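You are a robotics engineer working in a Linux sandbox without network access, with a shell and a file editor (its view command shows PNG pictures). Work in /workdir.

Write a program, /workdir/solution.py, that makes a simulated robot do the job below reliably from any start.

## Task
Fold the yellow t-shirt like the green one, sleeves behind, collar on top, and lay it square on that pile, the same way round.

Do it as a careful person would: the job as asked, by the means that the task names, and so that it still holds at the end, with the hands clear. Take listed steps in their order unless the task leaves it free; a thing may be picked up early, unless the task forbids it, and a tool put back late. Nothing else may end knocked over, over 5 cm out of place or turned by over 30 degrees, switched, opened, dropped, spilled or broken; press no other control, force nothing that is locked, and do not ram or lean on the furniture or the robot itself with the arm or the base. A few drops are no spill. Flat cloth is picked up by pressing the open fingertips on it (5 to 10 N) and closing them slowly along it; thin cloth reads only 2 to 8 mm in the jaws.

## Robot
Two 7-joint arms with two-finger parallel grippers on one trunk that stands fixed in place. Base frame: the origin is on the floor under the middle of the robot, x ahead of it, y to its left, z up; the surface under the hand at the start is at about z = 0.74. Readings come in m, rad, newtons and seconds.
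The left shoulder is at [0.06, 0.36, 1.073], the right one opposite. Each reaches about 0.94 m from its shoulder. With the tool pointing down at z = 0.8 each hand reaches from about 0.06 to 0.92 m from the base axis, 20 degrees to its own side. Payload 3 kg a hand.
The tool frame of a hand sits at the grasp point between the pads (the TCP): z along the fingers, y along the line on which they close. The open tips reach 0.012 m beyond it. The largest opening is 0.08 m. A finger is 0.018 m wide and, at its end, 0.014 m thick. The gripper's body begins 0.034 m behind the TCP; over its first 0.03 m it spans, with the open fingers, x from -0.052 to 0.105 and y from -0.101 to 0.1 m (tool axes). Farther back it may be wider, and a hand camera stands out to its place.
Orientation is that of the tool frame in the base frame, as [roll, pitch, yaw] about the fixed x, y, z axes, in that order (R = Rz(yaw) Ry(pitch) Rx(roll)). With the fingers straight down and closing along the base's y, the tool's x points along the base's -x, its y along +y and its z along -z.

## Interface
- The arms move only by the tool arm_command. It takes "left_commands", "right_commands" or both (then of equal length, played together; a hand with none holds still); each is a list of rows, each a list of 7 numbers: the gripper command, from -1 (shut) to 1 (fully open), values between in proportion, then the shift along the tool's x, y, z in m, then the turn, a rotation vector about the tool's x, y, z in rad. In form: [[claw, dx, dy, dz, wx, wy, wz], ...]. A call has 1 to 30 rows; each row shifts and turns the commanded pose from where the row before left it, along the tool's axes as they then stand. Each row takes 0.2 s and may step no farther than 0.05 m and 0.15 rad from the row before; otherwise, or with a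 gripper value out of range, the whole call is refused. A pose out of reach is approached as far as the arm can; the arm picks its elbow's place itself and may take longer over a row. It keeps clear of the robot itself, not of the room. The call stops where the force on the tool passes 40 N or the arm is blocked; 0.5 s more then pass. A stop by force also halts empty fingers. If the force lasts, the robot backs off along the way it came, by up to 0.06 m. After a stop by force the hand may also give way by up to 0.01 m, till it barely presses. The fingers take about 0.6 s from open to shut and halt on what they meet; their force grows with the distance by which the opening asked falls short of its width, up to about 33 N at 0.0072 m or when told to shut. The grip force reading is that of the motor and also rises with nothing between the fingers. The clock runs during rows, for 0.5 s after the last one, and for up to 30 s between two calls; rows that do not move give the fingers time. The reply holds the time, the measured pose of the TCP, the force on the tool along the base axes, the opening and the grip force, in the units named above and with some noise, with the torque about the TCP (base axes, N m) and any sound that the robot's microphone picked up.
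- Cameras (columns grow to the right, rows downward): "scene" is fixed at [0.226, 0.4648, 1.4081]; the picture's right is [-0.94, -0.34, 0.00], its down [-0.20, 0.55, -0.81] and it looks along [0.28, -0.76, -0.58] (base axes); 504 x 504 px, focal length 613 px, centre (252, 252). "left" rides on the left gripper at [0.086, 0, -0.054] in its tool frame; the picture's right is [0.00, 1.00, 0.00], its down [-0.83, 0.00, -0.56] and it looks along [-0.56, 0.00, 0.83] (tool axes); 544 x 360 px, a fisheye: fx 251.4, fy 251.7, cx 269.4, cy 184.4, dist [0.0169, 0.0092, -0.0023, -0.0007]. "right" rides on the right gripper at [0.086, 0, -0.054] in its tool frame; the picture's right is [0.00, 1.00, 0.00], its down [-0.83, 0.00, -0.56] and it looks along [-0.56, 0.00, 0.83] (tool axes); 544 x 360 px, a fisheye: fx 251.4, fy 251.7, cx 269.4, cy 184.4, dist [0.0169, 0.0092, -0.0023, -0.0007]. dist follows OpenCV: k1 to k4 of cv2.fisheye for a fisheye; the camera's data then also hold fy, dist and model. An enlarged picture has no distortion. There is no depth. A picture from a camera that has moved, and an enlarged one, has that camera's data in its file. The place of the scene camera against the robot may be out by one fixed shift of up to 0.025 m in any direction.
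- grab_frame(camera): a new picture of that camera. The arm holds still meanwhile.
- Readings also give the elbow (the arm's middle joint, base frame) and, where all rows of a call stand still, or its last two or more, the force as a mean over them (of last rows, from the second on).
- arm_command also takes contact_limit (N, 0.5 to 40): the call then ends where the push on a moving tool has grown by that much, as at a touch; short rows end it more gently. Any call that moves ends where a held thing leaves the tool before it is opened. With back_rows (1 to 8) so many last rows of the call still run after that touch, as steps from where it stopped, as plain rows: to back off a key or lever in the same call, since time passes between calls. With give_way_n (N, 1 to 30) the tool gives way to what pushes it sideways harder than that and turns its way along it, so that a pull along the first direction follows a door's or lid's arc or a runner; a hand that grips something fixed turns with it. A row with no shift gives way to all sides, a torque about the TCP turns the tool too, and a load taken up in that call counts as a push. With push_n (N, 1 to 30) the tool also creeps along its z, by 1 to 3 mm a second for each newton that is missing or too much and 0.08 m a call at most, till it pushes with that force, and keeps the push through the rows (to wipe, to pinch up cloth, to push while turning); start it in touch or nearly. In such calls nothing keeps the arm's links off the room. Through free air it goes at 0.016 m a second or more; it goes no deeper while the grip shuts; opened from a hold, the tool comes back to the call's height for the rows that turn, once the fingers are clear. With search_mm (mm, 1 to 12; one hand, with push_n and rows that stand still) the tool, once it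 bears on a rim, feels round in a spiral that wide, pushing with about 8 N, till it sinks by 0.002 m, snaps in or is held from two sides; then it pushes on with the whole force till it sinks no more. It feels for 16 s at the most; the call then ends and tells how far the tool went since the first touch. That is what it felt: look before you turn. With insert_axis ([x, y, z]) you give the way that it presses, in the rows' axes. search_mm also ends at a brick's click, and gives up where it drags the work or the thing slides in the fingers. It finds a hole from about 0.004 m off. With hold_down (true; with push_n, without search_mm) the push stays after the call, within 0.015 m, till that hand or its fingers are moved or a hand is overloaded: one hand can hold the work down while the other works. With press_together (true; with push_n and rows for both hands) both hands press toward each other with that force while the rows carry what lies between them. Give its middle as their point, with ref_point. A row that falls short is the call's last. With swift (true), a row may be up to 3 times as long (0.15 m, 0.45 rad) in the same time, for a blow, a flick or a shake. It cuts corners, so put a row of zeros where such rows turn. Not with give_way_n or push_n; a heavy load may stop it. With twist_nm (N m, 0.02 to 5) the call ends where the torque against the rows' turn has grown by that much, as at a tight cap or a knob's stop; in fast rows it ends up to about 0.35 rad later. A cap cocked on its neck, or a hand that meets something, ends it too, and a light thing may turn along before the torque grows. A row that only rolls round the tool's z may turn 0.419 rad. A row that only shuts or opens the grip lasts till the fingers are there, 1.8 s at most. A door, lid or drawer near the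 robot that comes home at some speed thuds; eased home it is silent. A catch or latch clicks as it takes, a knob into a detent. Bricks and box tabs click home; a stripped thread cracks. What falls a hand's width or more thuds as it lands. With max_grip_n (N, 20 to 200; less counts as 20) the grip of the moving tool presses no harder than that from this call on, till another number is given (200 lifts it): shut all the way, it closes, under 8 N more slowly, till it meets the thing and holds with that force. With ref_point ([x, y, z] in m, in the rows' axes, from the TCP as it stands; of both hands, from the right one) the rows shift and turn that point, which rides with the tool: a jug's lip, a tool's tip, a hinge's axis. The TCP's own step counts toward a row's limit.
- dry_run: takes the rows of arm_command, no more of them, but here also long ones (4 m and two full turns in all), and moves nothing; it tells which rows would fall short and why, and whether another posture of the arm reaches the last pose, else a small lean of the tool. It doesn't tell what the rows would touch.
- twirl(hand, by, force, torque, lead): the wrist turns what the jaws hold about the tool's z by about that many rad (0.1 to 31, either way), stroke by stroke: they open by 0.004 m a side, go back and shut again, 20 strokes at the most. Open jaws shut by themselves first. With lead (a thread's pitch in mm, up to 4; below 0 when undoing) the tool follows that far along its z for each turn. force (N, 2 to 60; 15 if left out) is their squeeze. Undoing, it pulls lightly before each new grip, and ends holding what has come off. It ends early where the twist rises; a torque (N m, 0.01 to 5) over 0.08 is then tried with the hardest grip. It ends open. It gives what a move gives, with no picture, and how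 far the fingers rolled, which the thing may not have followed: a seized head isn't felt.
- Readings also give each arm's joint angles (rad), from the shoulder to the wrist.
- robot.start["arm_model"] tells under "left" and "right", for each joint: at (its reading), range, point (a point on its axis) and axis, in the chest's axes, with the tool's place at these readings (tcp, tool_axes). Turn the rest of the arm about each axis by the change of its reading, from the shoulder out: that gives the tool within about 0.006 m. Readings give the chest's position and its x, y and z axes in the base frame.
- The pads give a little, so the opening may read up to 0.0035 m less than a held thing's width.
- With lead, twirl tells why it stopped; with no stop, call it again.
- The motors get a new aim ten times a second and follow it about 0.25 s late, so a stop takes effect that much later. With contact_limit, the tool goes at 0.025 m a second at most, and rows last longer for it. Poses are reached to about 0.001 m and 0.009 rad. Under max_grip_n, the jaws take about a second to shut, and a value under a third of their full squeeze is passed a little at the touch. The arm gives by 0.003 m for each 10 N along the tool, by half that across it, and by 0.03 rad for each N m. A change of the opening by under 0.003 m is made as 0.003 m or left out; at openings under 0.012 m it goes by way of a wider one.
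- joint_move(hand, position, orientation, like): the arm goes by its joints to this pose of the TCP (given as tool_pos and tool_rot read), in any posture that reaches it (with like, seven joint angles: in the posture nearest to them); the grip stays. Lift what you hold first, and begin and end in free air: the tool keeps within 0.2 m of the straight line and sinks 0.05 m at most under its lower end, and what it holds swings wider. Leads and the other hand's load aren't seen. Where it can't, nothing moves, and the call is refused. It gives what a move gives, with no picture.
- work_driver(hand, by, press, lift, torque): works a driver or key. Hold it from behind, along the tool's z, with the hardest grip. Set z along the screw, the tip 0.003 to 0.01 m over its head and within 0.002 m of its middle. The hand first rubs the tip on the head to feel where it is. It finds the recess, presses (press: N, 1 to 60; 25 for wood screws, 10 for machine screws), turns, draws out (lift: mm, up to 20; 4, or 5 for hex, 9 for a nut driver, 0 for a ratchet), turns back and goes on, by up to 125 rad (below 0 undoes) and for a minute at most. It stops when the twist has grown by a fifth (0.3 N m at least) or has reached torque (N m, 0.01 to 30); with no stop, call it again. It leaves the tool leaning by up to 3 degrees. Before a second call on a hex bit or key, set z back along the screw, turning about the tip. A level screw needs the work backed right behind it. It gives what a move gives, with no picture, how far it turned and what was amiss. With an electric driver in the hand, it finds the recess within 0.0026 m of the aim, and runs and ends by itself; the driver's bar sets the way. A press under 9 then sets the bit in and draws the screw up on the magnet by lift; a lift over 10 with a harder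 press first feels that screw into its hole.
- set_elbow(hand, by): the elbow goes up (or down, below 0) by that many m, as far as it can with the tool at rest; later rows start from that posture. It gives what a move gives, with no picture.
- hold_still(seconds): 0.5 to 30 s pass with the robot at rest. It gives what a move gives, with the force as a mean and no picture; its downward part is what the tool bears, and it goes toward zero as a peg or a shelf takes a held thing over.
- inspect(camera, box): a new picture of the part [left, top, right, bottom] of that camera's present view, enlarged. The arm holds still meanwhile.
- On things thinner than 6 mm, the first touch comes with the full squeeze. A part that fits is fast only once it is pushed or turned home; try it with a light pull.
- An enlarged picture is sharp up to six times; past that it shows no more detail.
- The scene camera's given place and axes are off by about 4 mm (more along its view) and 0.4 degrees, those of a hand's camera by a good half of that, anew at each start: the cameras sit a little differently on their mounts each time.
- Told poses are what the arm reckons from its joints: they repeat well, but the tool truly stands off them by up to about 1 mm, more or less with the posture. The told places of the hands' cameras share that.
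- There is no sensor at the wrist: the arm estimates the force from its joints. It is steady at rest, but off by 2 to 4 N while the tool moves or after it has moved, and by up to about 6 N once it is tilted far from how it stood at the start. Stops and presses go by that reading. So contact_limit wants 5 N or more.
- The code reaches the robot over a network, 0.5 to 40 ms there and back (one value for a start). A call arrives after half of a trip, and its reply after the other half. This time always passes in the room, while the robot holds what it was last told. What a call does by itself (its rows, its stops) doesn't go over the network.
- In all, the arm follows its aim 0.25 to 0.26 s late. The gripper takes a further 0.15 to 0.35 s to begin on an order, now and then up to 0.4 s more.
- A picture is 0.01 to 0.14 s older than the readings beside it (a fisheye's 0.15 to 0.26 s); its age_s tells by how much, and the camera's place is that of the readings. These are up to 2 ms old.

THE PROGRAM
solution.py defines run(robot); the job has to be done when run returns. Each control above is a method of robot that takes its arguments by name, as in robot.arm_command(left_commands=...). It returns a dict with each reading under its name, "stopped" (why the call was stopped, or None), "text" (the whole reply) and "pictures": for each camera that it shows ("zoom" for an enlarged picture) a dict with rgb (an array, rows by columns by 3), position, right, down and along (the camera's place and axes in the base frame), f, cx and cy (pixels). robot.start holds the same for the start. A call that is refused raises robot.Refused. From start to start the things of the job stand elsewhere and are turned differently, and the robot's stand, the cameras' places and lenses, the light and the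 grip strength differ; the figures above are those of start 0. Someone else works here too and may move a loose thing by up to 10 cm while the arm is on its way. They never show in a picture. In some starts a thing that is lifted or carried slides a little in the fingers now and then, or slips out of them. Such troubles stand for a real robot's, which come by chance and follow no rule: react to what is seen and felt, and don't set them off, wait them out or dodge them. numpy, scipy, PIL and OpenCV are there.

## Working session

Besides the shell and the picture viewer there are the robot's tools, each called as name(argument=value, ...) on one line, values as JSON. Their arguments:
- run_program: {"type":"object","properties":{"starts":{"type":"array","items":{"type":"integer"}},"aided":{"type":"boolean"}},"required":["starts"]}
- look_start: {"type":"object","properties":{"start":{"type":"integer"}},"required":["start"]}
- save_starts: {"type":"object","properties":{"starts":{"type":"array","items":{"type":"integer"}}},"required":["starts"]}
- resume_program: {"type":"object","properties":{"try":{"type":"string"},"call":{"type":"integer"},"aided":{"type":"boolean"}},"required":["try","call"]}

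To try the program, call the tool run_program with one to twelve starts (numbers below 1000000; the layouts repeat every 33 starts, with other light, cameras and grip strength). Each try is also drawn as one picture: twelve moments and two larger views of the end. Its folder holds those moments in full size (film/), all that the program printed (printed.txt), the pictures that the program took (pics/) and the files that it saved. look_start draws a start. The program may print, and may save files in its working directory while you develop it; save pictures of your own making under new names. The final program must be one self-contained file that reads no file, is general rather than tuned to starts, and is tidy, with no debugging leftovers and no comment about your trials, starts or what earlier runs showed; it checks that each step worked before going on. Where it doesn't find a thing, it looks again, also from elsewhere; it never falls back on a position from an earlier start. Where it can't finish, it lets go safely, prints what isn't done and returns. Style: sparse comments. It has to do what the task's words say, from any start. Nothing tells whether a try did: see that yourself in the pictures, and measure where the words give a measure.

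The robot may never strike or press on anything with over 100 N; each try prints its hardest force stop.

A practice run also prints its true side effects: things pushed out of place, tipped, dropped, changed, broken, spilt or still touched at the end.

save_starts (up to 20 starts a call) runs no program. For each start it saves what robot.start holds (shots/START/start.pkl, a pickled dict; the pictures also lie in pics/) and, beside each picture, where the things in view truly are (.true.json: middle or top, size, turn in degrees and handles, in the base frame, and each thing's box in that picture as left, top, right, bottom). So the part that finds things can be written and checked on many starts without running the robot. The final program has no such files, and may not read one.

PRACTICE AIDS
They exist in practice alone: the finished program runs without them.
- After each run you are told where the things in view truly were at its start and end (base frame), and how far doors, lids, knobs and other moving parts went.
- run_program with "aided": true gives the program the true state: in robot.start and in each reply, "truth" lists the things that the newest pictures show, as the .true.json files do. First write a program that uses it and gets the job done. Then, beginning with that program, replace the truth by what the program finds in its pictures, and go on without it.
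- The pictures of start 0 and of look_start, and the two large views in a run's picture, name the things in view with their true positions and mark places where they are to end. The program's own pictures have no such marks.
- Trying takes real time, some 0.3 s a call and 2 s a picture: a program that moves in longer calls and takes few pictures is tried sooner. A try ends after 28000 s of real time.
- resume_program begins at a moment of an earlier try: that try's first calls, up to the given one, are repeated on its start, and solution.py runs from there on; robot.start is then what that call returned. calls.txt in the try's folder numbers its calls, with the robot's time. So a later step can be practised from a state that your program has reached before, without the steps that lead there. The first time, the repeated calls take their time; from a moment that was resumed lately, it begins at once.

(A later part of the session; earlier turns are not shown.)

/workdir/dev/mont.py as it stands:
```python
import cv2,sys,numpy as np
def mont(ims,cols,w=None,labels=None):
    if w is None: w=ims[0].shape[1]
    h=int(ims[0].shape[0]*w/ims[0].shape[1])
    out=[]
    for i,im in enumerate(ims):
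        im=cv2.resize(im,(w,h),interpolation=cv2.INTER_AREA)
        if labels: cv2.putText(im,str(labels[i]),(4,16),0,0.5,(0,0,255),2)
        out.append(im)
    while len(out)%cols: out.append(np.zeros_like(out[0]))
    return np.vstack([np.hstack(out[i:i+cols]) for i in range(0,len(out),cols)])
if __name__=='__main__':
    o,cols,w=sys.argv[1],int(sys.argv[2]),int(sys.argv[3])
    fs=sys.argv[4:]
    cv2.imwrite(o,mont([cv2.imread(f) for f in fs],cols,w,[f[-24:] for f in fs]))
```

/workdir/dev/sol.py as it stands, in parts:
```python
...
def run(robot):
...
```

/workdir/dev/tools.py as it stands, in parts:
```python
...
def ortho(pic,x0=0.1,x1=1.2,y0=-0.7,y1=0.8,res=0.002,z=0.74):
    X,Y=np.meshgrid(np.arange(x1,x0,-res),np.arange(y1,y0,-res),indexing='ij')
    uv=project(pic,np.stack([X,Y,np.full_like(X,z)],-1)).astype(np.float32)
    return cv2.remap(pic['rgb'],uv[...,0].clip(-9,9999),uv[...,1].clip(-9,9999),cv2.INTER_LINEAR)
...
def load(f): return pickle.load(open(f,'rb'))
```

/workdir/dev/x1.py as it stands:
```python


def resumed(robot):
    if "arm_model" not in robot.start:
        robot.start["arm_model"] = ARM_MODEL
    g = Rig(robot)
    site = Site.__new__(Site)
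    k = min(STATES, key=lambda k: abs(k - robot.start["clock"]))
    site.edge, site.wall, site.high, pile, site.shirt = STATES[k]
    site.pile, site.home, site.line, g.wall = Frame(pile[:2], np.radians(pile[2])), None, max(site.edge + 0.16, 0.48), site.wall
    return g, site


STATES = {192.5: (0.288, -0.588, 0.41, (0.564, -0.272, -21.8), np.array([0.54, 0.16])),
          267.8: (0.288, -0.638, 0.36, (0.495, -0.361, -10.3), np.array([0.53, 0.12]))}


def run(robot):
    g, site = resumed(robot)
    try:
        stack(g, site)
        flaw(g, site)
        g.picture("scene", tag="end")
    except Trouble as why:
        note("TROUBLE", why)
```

```bash
cd /workdir; cut -c1-230 runs/027_start9/log.txt; ls runs/027_start9; cat > dev/xv.py <<'EOF'
"""final-step montage: xv.py run..."""
from dev.tools import *
import sys,re
ims=[];lab=[];W=480
for r in sys.argv[1:]:
    fs=sorted(glob.glob(f'runs/{r}/v*.pkl'))
    k=max(i for i,f in enumerate(fs) if 'strip_rz' in f)
    for f in fs[k+1:]:
        p=load(f)
        if 'pile_r.' in f or 'turned' in f: continue
        if 'pile_rz' in f:
            t=[t for t in p['truth'] if 'green' in t['name']] or [t for t in p['truth'] if 'yellow' in t['name']]
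            cx,cy=t[0]['centre'][:2]
            ims.append(ortho(p,cx-0.17,cx+0.17,cy-0.17,cy+0.17,0.34/W,0.795)[:W,:W,::-1].copy())
        else:
            im=p['rgb']; n=max(im.shape); c=np.zeros((n,n,3),np.uint8); c[:im.shape[0],:im.shape[1]]=im
            ims.append(cv2.resize(c[...,::-1],(W,W),interpolation=cv2.INTER_AREA))
        lab.append(f[5:-4])
cv2.imwrite('dev/m1.png',mont(ims,4,W,lab))
EOF
python3 -m dev.xv 027_start9
```

```text
strip t=193.3/6 | l [0.54 0.33 1.17] F[-0.1, 0.9, 0.5] w0.0797 | r [ 0.54 -0.01  1.17] F[1.5, 0.7, -2.2] w0.0797 el -0.3 arm -0.41
   neck 0.039 -0.005
strip 0.452 [0.54, -0.061] 89.922 widths [0.193, 0.183, 0.178, 0.175, 0.175] bare/stray cm2 0.36 0.0
  spots [[0.228, -0.059], [0.228, 0.059]]
  near t=198.4/17 | l [0.601 0.167 0.759] F[-1.4, 0.9, 4.8] w0.0637 | r [0.482 0.168 0.758] F[-0.3, 1.1, 5.1] w0.0635 el -0.12 arm -0.251
  shut t=202.2/45 | l [0.6   0.167 0.759] F[-0.1, -0.1, 6.6] w0.0079 | r [0.482 0.168 0.758] F[0.2, 2.7, 3.9] w0.007 el -0.12 arm -0.212
  hung t=205.9/73 | l [0.602 0.015 1.017] F[-0.1, -0.1, 0.4] w0.0074 | r [0.48  0.017 1.018] F[1.9, 0.6, -0.8] w0.0067 el -0.29 arm -0.395
  turned t=208.6/97 | l [ 0.638 -0.014  1.119] F[-1.3, -0.6, -0.5] w0.007 | r [ 0.592 -0.128  1.12 ] F[1.6, 0.7, -0.6] w0.0065 el -0.33 arm -0.448
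  pile seen None [0.564, -0.272]
  upper t=217.4/180 | l [ 0.504 -0.182  0.808] F[-0.3, -0.7, 0.5] w0.007 | r [ 0.458 -0.295  0.808] F[0.8, 3.2, -0.3] w0.0063 el -0.17 arm -0.498
   swing [-0.084, -0.133, 0.328, 1.883, 0.045, 1.386, 1.73]
   neck 0.004 -0.004
packet edges [-0.002, 0.017, -0.011, 0.013] bare/stray 0.0 0.0 neck None [{'name': 'yellow t-shirt', 'centre': [0.564, -0.269, 0.794], 'corners': [[0.438, -0.321, 0.804], [0.616, -0.401, 0.781], [0.691, -0.199, 0.798], [0.5, -0.15
calls.txt
film
film.png
log.txt
pics
printed.txt
solution.py
v001_strip_l.pkl
v002_strip_r.pkl
v003_strip_lz.pkl
v004_strip_rz.pkl
v005_hung_l.pkl
v006_hung_r.pkl
v007_turned_l.pkl
v008_turned_r.pkl
v009_lower_l.pkl
v010_lower_r.pkl
v011_lower_s.pkl
v012_upper_l.pkl
v013_upper_r.pkl
v014_upper_s.pkl
v015_pile_r.pkl
v016_pile_rz.pkl
v017_end_s.pkl
```

View /workdir/dev/m1.png

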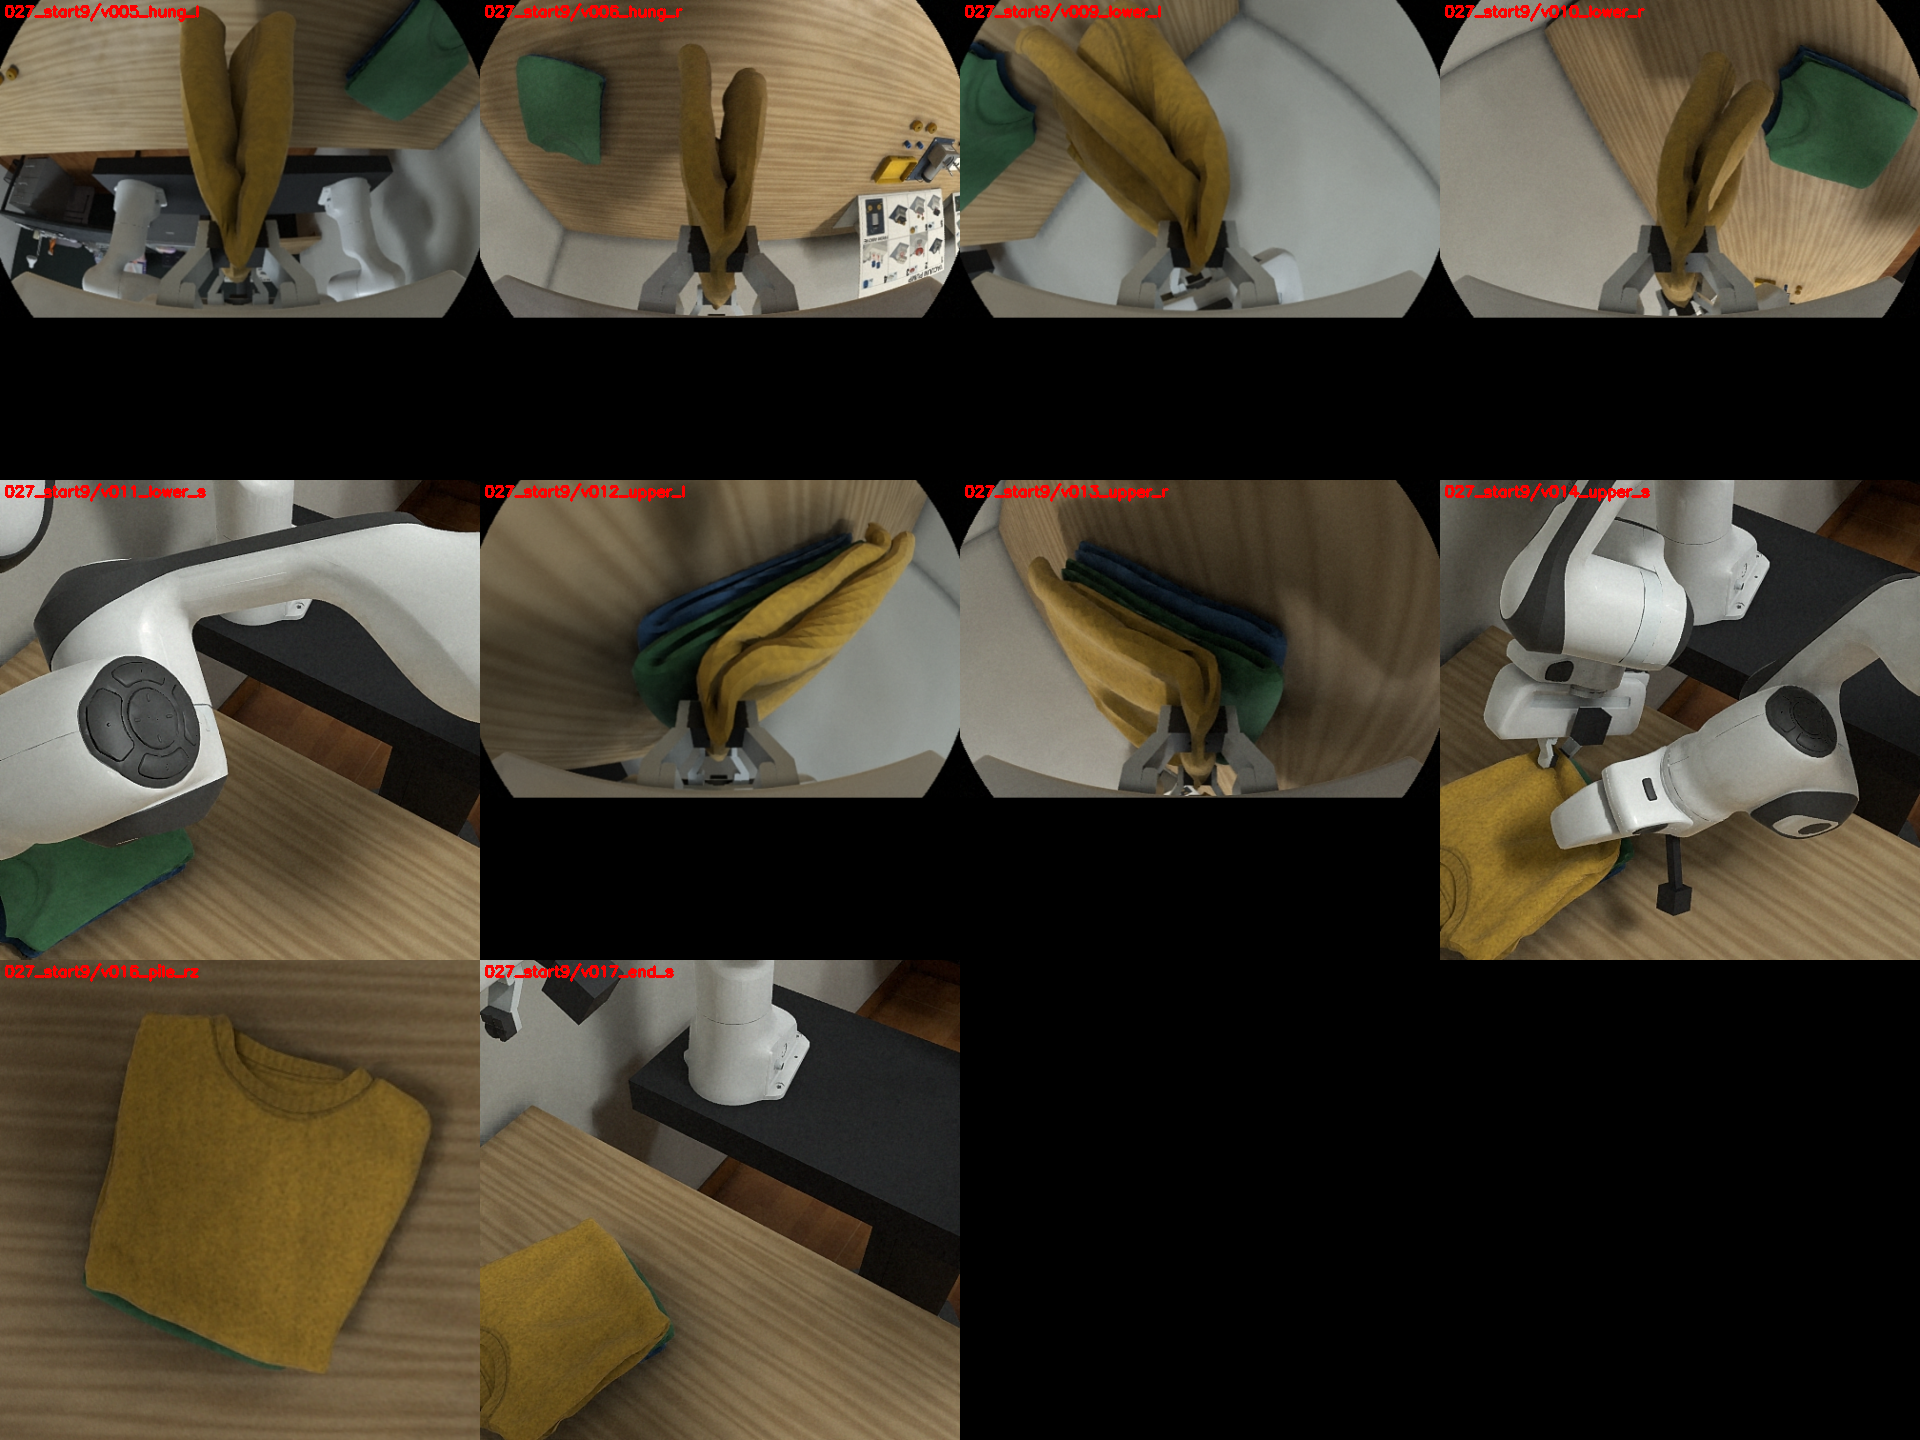

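```bash
cd /workdir; python3 - <<'EOF'
from dev.tools import *
import json
p=load('runs/027_start9/v016_pile_rz.pkl')
for t in p['truth']: print(t)
p=load('runs/027_start9/v011_lower_s.pkl')
for t in p['truth']: print(t)
print(json.load(open('shots/9/pics/000_scene.true.json')) if __import__('os').path.exists('shots/9/pics/000_scene.true.json') else '')
EOF
cat dev/tools.py | head -50
```

```text
{'name': 'yellow t-shirt', 'centre': [0.564, -0.269, 0.794], 'corners': [[0.438, -0.321, 0.804], [0.616, -0.401, 0.781], [0.691, -0.199, 0.798], [0.5, -0.156, 0.808]], 'top_z': 0.816, 'own_corners': [[0.679, -0.221, 0.786], [0.63, -0.341, 0.791], [0.608, -0.277, 0.796], [0.605, -0.306, 0.802]], 'lies_open': 0.3, 'neck': [0.664, -0.302, 0.783]}
{'name': 'folded green t-shirt', 'centre': [0.56, -0.269, 0.771], 'size': [0.189, 0.229, 0.021], 'yaw': -113.0, 'tilt': 0, 'foot_top_z': [0.761, 0.782]}
{'name': 'yellow t-shirt', 'centre': [0.715, -0.331, 0.941], 'corners': [[0.65, -0.381, 0.861], [0.706, -0.428, 0.853], [0.807, -0.282, 0.874], [0.724, -0.241, 0.846]], 'top_z': 1.045, 'own_corners': [[0.741, -0.273, 0.835], [0.701, -0.365, 0.84], [0.705, -0.32, 0.885], [0.721, -0.35, 0.897]], 'lies_open': 0.1, 'neck': [0.737, -0.325, 0.841]}
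{'name': 'folded green t-shirt', 'centre': [0.56, -0.269, 0.771], 'size': [0.189, 0.229, 0.021], 'yaw': -113.0, 'tilt': 0, 'foot_top_z': [0.761, 0.782]}
{'name': 'folded blue t-shirt', 'centre': [0.567, -0.277, 0.75], 'size': [0.189, 0.229, 0.021], 'yaw': -115.0, 'tilt': 0, 'foot_top_z': [0.738, 0.762]}
{'time_s': 0.0, 'things': [{'name': 'yellow t-shirt', 'centre': [0.53, -0.094, 0.77], 'corners': [[0.425, -0.067, 0.742], [0.473, -0.175, 0.775], [0.614, -0.149, 0.79], [0.556, 0.033, 0.758]], 'top_z': 0.818, 'own_corners': [[0.495, -0.084, 0.741], [0.502, -0.025, 0.742], [0.485, -0.063, 0.763], [0.565, -0.092, 0.741]], 'lies_open': 0.21, 'neck': [0.561, -0.029, 0.743], 'box': [132, 365, 353, 504]}, {'name': 'folded green t-shirt', 'centre': [0.543, -0.357, 0.771], 'size': [0.189, 0.229, 0.021], 'yaw': -117.0, 'tilt': 0, 'foot_top_z': [0.761, 0.782], 'box': [0, 251, 149, 426]}, {'name': 'folded blue t-shirt', 'centre': [0.552, -0.353, 0.75], 'size': [0.189, 0.229, 0.021], 'yaw': -119.0, 'tilt': 0, 'foot_top_z': [0.738, 0.762], 'box': [0, 354, 148, 439]}]}
import sys; sys.path.insert(0,'/workdir/dev')
from base import *
from mont import mont
import glob
def ortho(pic,x0=0.1,x1=1.2,y0=-0.7,y1=0.8,res=0.002,z=0.74):
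    X,Y=np.meshgrid(np.arange(x1,x0,-res),np.arange(y1,y0,-res),indexing='ij')
    uv=project(pic,np.stack([X,Y,np.full_like(X,z)],-1)).astype(np.float32)
    return cv2.remap(pic['rgb'],uv[...,0].clip(-9,9999),uv[...,1].clip(-9,9999),cv2.INTER_LINEAR)
def grid(im,x1=1.2,y1=0.8,res=0.002):
    im=im.copy()
    for x in np.arange(0,1.3,0.1):
        r=int(round((x1-x)/res)); cv2.line(im,(0,r),(im.shape[1],r),(255,255,255) if abs(x-0.5)>0.01 else (255,0,0),1)
    for y in np.arange(-0.8,0.9,0.1):
        c=int(round((y1-y)/res)); cv2.line(im,(c,0),(c,im.shape[0]),(255,255,255) if abs(y)>0.01 else (255,0,0),1)
    return im
def save(f,im): cv2.imwrite(f,im[...,::-1])
def load(f): return pickle.load(open(f,'rb'))
```

```bash
cd /workdir; ls; wc dev/sol.py dev/am.py dev/x1.py dev/rigid2.py; sed -n 1,420p dev/sol.py
```

```text
dev
pics
runs
shots
solution.py
start0
 1275  8070 59902 dev/sol.py
    3   182  1597 dev/am.py
   25    86   807 dev/x1.py
   62   350  2944 dev/rigid2.py
 1365  8688 65250 total
"""Folds the yellow t-shirt and lays it on the pile of folded ones.

The heap is strung out and spread, then shaken out by the shoulders and by the hem and laid face up.
Both sides are tucked under. The pile is slid to where both hands reach it, the shirt is doubled
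onto it, and the pile is slid back.
"""
import pickle, time  #D
import cv2
import numpy as np
from scipy import ndimage
from scipy.optimize import least_squares, minimize
from scipy.spatial.transform import Rotation as Rot

HANDS = ("left", "right")
SIDE = {"left": 1, "right": -1}
UP = np.array([0.0, 0.0, 1.0])
TABLE, PILE_TOP, CHEST = 0.74, 0.782, 1.073
PILE = np.array([0.1145, 0.0945])  # half length and half width
TIP = 0.012  # the fingertips beyond the TCP
CRAMP, STRETCH = 0.25, 0.70  # least and greatest distance of the wrist from the shoulder
BITE = 0.036  # opening of the fingers for a pinch
FOLD = 0.097  # the side folds from the shirt's middle line
MIDDLE = 0.228  # the cross fold from the neck
INSET = 0.03  # the strip is taken this far from its sides
TILTS = (-0.42, -0.2)  # the hands lean apart to hold it
# Corners of the gripper's body in the tool frame.
BODY = np.array([[0.1, 0, -0.045], [-0.052, 0, -0.055], *[[a, b, -0.034] for a in (-0.025, 0.025) for b in (-0.1, 0.1)]])

# Half outline of the open shirt: distance from the neck toward the hem, and from the middle line.
HALF = np.array([[0.014, 0], [0.011, 0.03], [0, 0.053], [0.012, 0.065], [0.044, 0.137], [0.085, 0.2], [0.138, 0.243],
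                 [0.2, 0.2], [0.183, 0.163], [0.436, 0.159], [0.436, 0]])
PATTERN = np.vstack([HALF, HALF[-2:0:-1] * [1, -1]])
LENGTH, CUFF, HEM = HALF[-1, 0], HALF[6], HALF[-2]
TOP, BOTTOM, WHOLE = (0, 0.07), (0.3, 1), (0, 1)  # stretches of the outline

# Pairs of points that the hands take.
SHOULDERS = np.array([[0.06, 0.135], [0.06, -0.135]])
HEM_CORNERS = np.array([[0.423, 0.14], [0.423, -0.14]])
CREASE = np.array([[0.408, 0.09], [0.047, FOLD]])

# Grid of the top views.
RES, X0, X1, Y0, Y1 = 0.002, 0.1, 1.2, -0.7, 0.8
GRID = np.stack(np.meshgrid(np.arange(X1, X0, -RES), np.arange(Y1, Y0, -RES), indexing="ij"), -1)


CAP = 3600  #D
class Trouble(Exception):
    pass


def note(*a):  #D
    with open("log.txt", "a") as f:  #D
        print(*[np.round(v, 3).tolist() if isinstance(v, (float, np.floating, np.ndarray)) else v for v in a], file=f)  #D
#D
#D
# ---------------------------------------------------------------- geometry

def norm(v):
    return np.linalg.norm(v, axis=-1)


def unit(v):
    return np.asarray(v, float) / (norm(v) + 1e-12)


def perp(v):
    return np.array([-v[1], v[0]])


def heading(v):
    return np.arctan2(v[1], v[0])


def toward(angle):
    return np.array([np.cos(angle), np.sin(angle)])


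def wrap(angle):
    return (angle + np.pi) % (2 * np.pi) - np.pi


def turn(axis, angle):
    return cv2.Rodrigues(unit(axis) * angle)[0]


def rotvec(R, S):
    return Rot.from_matrix(R.T @ S).as_rotvec()


class Frame:
    def __init__(self, origin, angle):
        self.origin, self.angle, self.axis = np.asarray(origin, float), wrap(angle), toward(angle)
        self.axes = np.array([self.axis, perp(self.axis)])

    def out(self, q):
        return self.origin + np.asarray(q, float) @ self.axes

    def into(self, p):
        return (np.asarray(p, float) - self.origin) @ self.axes.T


def corners(pile):
    return pile.out(PILE * [[1, 1], [1, -1], [-1, -1], [-1, 1]])


def off_pile(pile, p):
    return norm(np.maximum(np.abs(pile.into(p)) - PILE, 0))


# ---------------------------------------------------------------- the arms

def down(yaw=0.0, tilt=0.0):
    """Fingers down; yaw 0 has the camera on the robot's side; a tilt above 0 raises the camera."""
    return turn(UP, yaw) @ np.diag([-1.0, 1.0, -1.0]) @ turn([0, 1, 0], tilt)


def outward(h):
    return down(-SIDE[h] * np.pi / 2)


def claw_of(width):
    return width / 0.04 - 1


def shoulder(h):
    return np.array([0.06, 0.36 * SIDE[h], CHEST])


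def span(h, p, R):
    """Distance from the shoulder to the wrist."""
    z = R[:, 2]
    arm = np.asarray(p, float) - 0.207 * z - shoulder(h)
    fore = unit(arm) - 0.35 * UP
    return norm(arm - 0.088 * unit(fore - z * (fore @ z)))


def lean(h, p, R):
    """R, with the fingers leant away from the shoulder or toward it as far as the reach requires."""
    reach = span(h, p, R)
    if CRAMP < reach < STRETCH:
        return R
    axis = np.cross(p - shoulder(h), UP)
    lo, hi = 0.0, 0.9 + np.clip(1.3 * (p[2] - 0.85), 0, 0.6) if reach > CRAMP else -0.8
    for _ in range(8):
        mid = (lo + hi) / 2
        lo, hi = (lo, mid) if CRAMP < span(h, p, turn(axis, mid) @ R) < STRETCH else (mid, hi)
    return turn(axis, hi) @ R


def pair(centre, z, facing, gap, roll=0.0, tilts=(-0.2, -0.2), claw=None):
    """Both hands side by side; a roll above 0 points the fingertips back."""
    across = perp(toward(facing))
    return {h: ([*(centre + SIDE[h] * gap / 2 * across), z], turn([*across, 0], roll) @ down(facing - SIDE[h] * np.pi / 2, tilt), claw)
            for h, tilt in zip(HANDS, tilts)}


def stance(P):
    """Middle, facing and gap of the hands at P[0] (left) and P[1] (right)."""
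    return P.mean(0), heading(perp(P[1] - P[0])), norm(P[0] - P[1])


def burden(P, reach):
    """How hard it is for the hands to stand at P[..., 0, :] (left) and P[..., 1, :] (right)."""
    across = P[..., 0, :] - P[..., 1, :]
    cost = 2 * (0.15 - across[..., 1] / norm(across)).clip(0) + (0.36 - P[..., 0].min(-1)).clip(0)
    for k, h in enumerate(HANDS):
        arm, other = P[..., k, :] - shoulder(h)[:2], P[..., 1 - k, :] - shoulder(h)[:2]
        d = norm(arm)
        room = norm(other - arm * ((other * arm).sum(-1) / d ** 2).clip(0, 1)[..., None])
        cost = cost + 0.5 * (d - reach + 0.12).clip(0) + 10 * (d - reach).clip(0) + 3 * (0.38 - d).clip(0) + (0.18 - room).clip(0)
    return cost


class Arm:
    """The kinematics of the right arm, which works beside the wall."""

    def __init__(self, model):
        self.model = model
        self.lo, self.hi = np.transpose(model["range"])

    def chain(self, q):
        """The points and axes of the joints, and the tool's position and rotation."""
        R, t, points, axes = np.eye(3), CHEST * UP, [], []
        for axis, p, angle in zip(self.model["axis"], np.array(self.model["point"]), q - np.array(self.model["at"])):
            points.append(R @ p + t)
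            axes.append(R @ axis)
            S = turn(axis, angle)
            R, t = R @ S, t + R @ (p - S @ p)
        return np.array(points), np.array(axes), R @ self.model["tcp"] + t, R @ np.transpose(self.model["tool_axes"])

    def jacobian(self, q):
        points, axes, t, T = self.chain(q)
        return np.c_[np.cross(axes, t - points), axes].T, t, T

    def step(self, q, p, R):
        """The posture at this pose that the least motion of the joints leads to."""
        for share in (1 / 3, 1 / 2, 1):
            J, t, T = self.jacobian(q)
            q = q + share * J.T @ np.linalg.solve(J @ J.T + 1e-4 * np.eye(6), np.r_[p - t, T @ rotvec(T, R)])
        return q

    def sweep(self, q, poses):
        """The least y of elbow and wrist at each of these poses in turn."""
        least = []
        for p, R, *_ in poses:
            q = self.step(q, p, R)
            points, axes, _, _ = self.chain(q)
            least.append(min(points[3, 1] - 0.06 * abs(axes[3, 1]) - 0.06, points[5, 1] - 0.085 * axes[5, 1] - 0.047))
        return np.array(least)

    def swivels(self, q, way):
        """Postures that keep the tool's pose, with the elbow farther and farther round."""
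        pose, last = self.chain(q)[2:], way * np.eye(7)[0]
        for k in range(1, 25):
            free = np.linalg.svd(self.jacobian(q)[0])[2][-1]
            last = free * np.sign(free @ last)
            q = self.step(q + 0.14 * last, *pose)
            if (q < self.lo + 0.1).any() or (q > self.hi - 0.1).any():
                return
            if k % 3 == 0:
                yield q

    def solve(self, p, R, near, elbow=None):
        """The posture near `near` with the elbow at that y, or else with the first joint straight."""
        def error(q):
            points, _, t, T = self.chain(q)
            return np.r_[10 * (t - p), 2 * rotvec(T, R), q[0] if elbow is None else points[3, 1] - elbow, 0.02 * (q - near)]
        return least_squares(error, near, bounds=(self.lo + 0.1, self.hi - 0.1)).x


class Rig:
    def __init__(self, robot):
        self.robot, self.now = robot, robot.start
        self.arm, self.wall = Arm(robot.start["arm_model"]["right"]), -1.0
        self.claw = {h: min(claw_of(self.width(h)), 1.0) for h in HANDS}
        self.claw = {h: c if c > -0.6 else -1.0 for h, c in self.claw.items()}  #D
        self.aim = {h: self.rot(h) for h in HANDS}
        self.n, self.t0 = 0, time.time()  #D

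    def pos(self, h):
        return np.array(self.now[h + "_tool_pos"], float)

    def rot(self, h):
        return Rot.from_euler("xyz", self.now[h + "_tool_rot"]).as_matrix()

    def width(self, h):
        return self.now[h + "_width"]

    def holds(self, h):
        return self.claw[h] == -1 and self.width(h) > 0.0008

    def ask(self, name, **kw):
        try:
            return getattr(self.robot, name)(**kw)
        except self.robot.Refused as why:
            raise Trouble(f"{name} was refused: {why}")

    def call(self, name, **kw):
        if time.time() - self.t0 > CAP:  #D
            raise SystemExit("time cap")  #D
        self.now = self.ask(name, **kw)
        self.worst = min(getattr(self, "worst", 0), self.clearance())  #D
        return self.now["stopped"]

    def clearance(self):  #D
        model, q = self.robot.start["arm_model"]["right"], np.array(self.now["right_joint angles"])  #D
        R, t, P, A = np.eye(3), CHEST * UP, [], []  #D
        for axis, p, angle in zip(model["axis"], np.array(model["point"]), q - np.array(model["at"])):  #D
            P.append(R @ p + t); A.append(R @ axis); S = turn(axis, angle); R, t = R @ S, t + R @ (p - S @ p)  #D
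        return min(P[3][1] - 0.06 * abs(A[3][1]) - 0.06, (P[5] - 0.085 * A[5])[1] - 0.047)  #D
#D
    def log(self, tag=""):  #D
        r = self.now  #D
        s = f"{tag} t={r['clock']:.1f}/{time.time()-self.t0:.0f}"  #D
        for h in HANDS:  #D
            s += f" | {h[0]} {np.round(self.pos(h),3)} F{r[h+'_force']} w{r[h+'_width']}"  #D
        note(s, "el", round(r["right_elbow"][1], 2), "arm", round(getattr(self, "worst", 0), 3))  #D
        self.worst = 0  #D
#D
    def keep(self, pic, tag, r):  #D
        self.n += 1  #D
        state = {k: v for k, v in self.now.items() if k not in ("pictures", "text", "truth", "arm_model")}  #D
        pickle.dump(dict(pic, truth=r.get("truth"), state=state), open(f"v{self.n:03d}_{tag}.pkl", "wb"))  #D
#D
    def plan(self, legs, speed, spin):
        """A leg is {hand: (position, rotation, claw)}, where None keeps a value, with its own "speed" or "rows"."""
        hands = [h for h in HANDS if any(h in leg for leg in legs)]
        at = {h: (self.pos(h), self.aim[h], self.claw[h]) for h in hands}
        path = [{h: (self.pos(h), self.rot(h), self.claw[h]) for h in hands}]
        for leg in legs:
            goal, n = {}, leg.get("rows", 1)
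            for h in hands:
                p, R, c = (a if b is None else b for a, b in zip(at[h], (*leg.get(h, ()), None, None, None)))
                goal[h] = np.asarray(p, float), R, c
                n = max(n, norm(p - at[h][0]) / (0.2 * leg.get("speed", speed)), norm(rotvec(at[h][1], R)) / (0.2 * spin))
            for s in np.linspace(0, 1, int(np.ceil(n)) + 1)[1:]:
                row, last = {}, path[-1]
                for h in hands:
                    (p, R, _), (q, S, c) = at[h], goal[h]
                    p = p + s * (q - p)
                    R = lean(h, p, R @ Rot.from_rotvec(s * rotvec(R, S)).as_matrix())
                    row[h] = p + UP * max(TABLE + 0.003 - (p + BODY @ R.T)[:, 2].min(), 0), R, c
                w = {h: rotvec(last[h][1], row[h][1]) for h in hands}
                for k in np.linspace(0, 1, int(max(map(norm, w.values())) / (0.22 * spin)) + 2)[1:]:
                    path.append({h: (last[h][0] + k * (row[h][0] - last[h][0]),
                                     last[h][1] @ Rot.from_rotvec(k * w[h]).as_matrix(), row[h][2]) for h in hands})
            at = goal
        return path[1:], at

    def rows(self, path):
        path = [{h: (self.pos(h), self.rot(h)) for h in path[0]}] + path
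        return {h + "_commands": [[float(v) for v in (b[h][2], *a[h][1].T @ (b[h][0] - a[h][0]), *rotvec(a[h][1], b[h][1]))]
                                  for a, b in zip(path, path[1:])] for h in path[0]}

    def possible(self, *legs):
        path = [{h: (np.array(leg[h][0]), lean(h, np.array(leg[h][0]), leg[h][1]), 0) for h in HANDS} for leg in legs]
        text = self.ask("dry_run", **self.rows(path))["text"]
        if "short" in text: note("   impossible", text[:200].replace("\n", " / "))  #D
        return "short" not in text

    def room(self, path, q=None):
        """The right arm's distance from the wall, where it stands and along the path."""
        q = np.array(self.now["right_joint angles"]) if q is None else q
        return self.arm.sweep(q, [(self.pos("right"), self.rot("right"))] + [row["right"] for row in path]) - self.wall

    def swivel(self, path):
        """Turns the right elbow round its resting hand, as little as keeps it off the wall on this path."""
        room = self.room(path)
        best, steps = min(room.min(), 0.04), []
        for way in (1, -1):
            postures = list(self.arm.swivels(np.array(self.now["right_joint angles"]), way))
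            for k, posture in enumerate(postures, 1):
                then = self.room(path, posture)
                if then[0] < min(room[0], 0.03) - 0.01:
                    break
                if min(then.min(), 0.04) - 0.005 * k > best:
                    best, steps = min(then.min(), 0.04) - 0.005 * k, postures[:k]
        p, R = self.pos("right"), self.rot("right")
        for posture in steps[::-2][::-1]:
            self.by_joints(p, R, posture)
        note("   swivel", room.min(), len(steps), self.room(path).min(), self.now["right_joint angles"])  #D

    def spare_wall(self, path):
        """Readies the right arm for this path; returns how many of its rows may follow."""
        n = len(path)
        if self.pos("right")[2] > 0.85:
            for limit in (0.03, 0.02, 0.01):
                if self.room(path).min() < limit:
                    self.swivel(path)
        elif self.room(path).min() < 0.03:
            n = next((i for i, row in enumerate(path, 1) if row["right"][0][2] > 0.86), n)
        room = self.room(path[:n])
        if room.min() < min(0.005, room[0] - 0.005):
            raise Trouble("the right arm would meet the wall")
        return n

    def route(self, *legs, speed=0.24, spin=1.3, slack=0.015, **options):
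        path, end = self.plan(legs, speed, spin)
        while path:
            n = self.spare_wall(path[:30]) if "right" in end else 30
            rows, goal, path = self.rows(path[:n]), path[:n][-1], path[n:]
            text = self.ask("dry_run", **rows)["text"]
            if "short" in text: note("   dry", text[:200].replace("\n", " / "))  #D
            if "other arm" in text:
                raise Trouble("the arms would meet")
            swift = any(norm(r[1:4]) > 0.0495 or norm(r[4:]) > 0.149 for v in rows.values() for r in v)
            stopped = self.call("arm_command", **rows, swift=swift, **options)
            self.claw.update({h: goal[h][2] for h in end})
            if stopped or max(norm(self.pos(h) - goal[h][0]) for h in end) > slack:
                note("   !!", [np.round(goal[h][0], 3) for h in end], [l[:200] for l in self.now["text"].split("\n") if not l.startswith(("left_", "right_", "chest", "clock", "left joints", "right joints"))])  #D
                self.log("trouble")  #D
                self.aim.update({h: self.rot(h) for h in end})
                raise Trouble(stopped or "a pose was out of reach")
        self.aim.update({h: end[h][1] for h in end})

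    def hurry(self, *legs):
        self.route(*legs, speed=0.45, spin=2.0, slack=0.03)

    def by_joints(self, p, R, posture, h="right"):
        stopped = self.call("joint_move", hand=h, position=p.tolist(),
                            orientation=Rot.from_matrix(R).as_euler("xyz").tolist(), like=posture.tolist())
        if stopped:
            self.aim[h] = self.rot(h)
            raise Trouble(stopped)

    def untwist(self):
        """The upper arms creep round with repeated moves; this turns them back."""
        for h in HANDS:
            q, p = np.array(self.now[h + "_joint angles"]), self.pos(h)
            if abs(q[2]) > 0.45:
                q[[0, 2, 4]] = -SIDE[h] * heading(p - shoulder(h)), 0, 0
                self.by_joints(p, self.rot(h), q, h)
                note("   untwist", h, self.now[h + "_joint angles"])  #D

    def swing(self, p, R, near, elbow=None):
        """Takes the right arm there by its joints, to a posture that keeps off the wall."""
        p = np.asarray(p, float)
        S = lean("right", p, R)
        self.by_joints(p, S, self.arm.solve(p, S, near, elbow))
        self.aim["right"] = R
        note("   swing", self.now["right_joint angles"])  #D

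    def tuck_right(self):
        self.swing([0.33, -0.30, 1.15], down(0.5), [0, -0.9, 0.2, 2.6, 0.2, 1.4, -0.5])

    def picture(self, h, box=None, tag=""):
        if box is None:
            r = self.ask("grab_frame", camera=h)  #D
            self.keep(r["pictures"][h], f"{tag}_{h[0]}", r)  #D
            return r["pictures"][h]  #D
            return self.ask("grab_frame", camera=h)["pictures"][h]
        r = self.ask("inspect", camera=h, box=[int(b) for b in box])  #D
        self.keep(r["pictures"]["zoom"], f"{tag}_{h[0]}z", r)  #D
        return r["pictures"]["zoom"]  #D
        return self.ask("inspect", camera=h, box=[int(b) for b in box])["pictures"]["zoom"]

    def close_up(self, h, pic, points, tag=""):
        """An enlarged picture that takes in these points."""
        size = pic["rgb"].shape[1::-1]
        uv = project(pic, points).clip(0, size)
```

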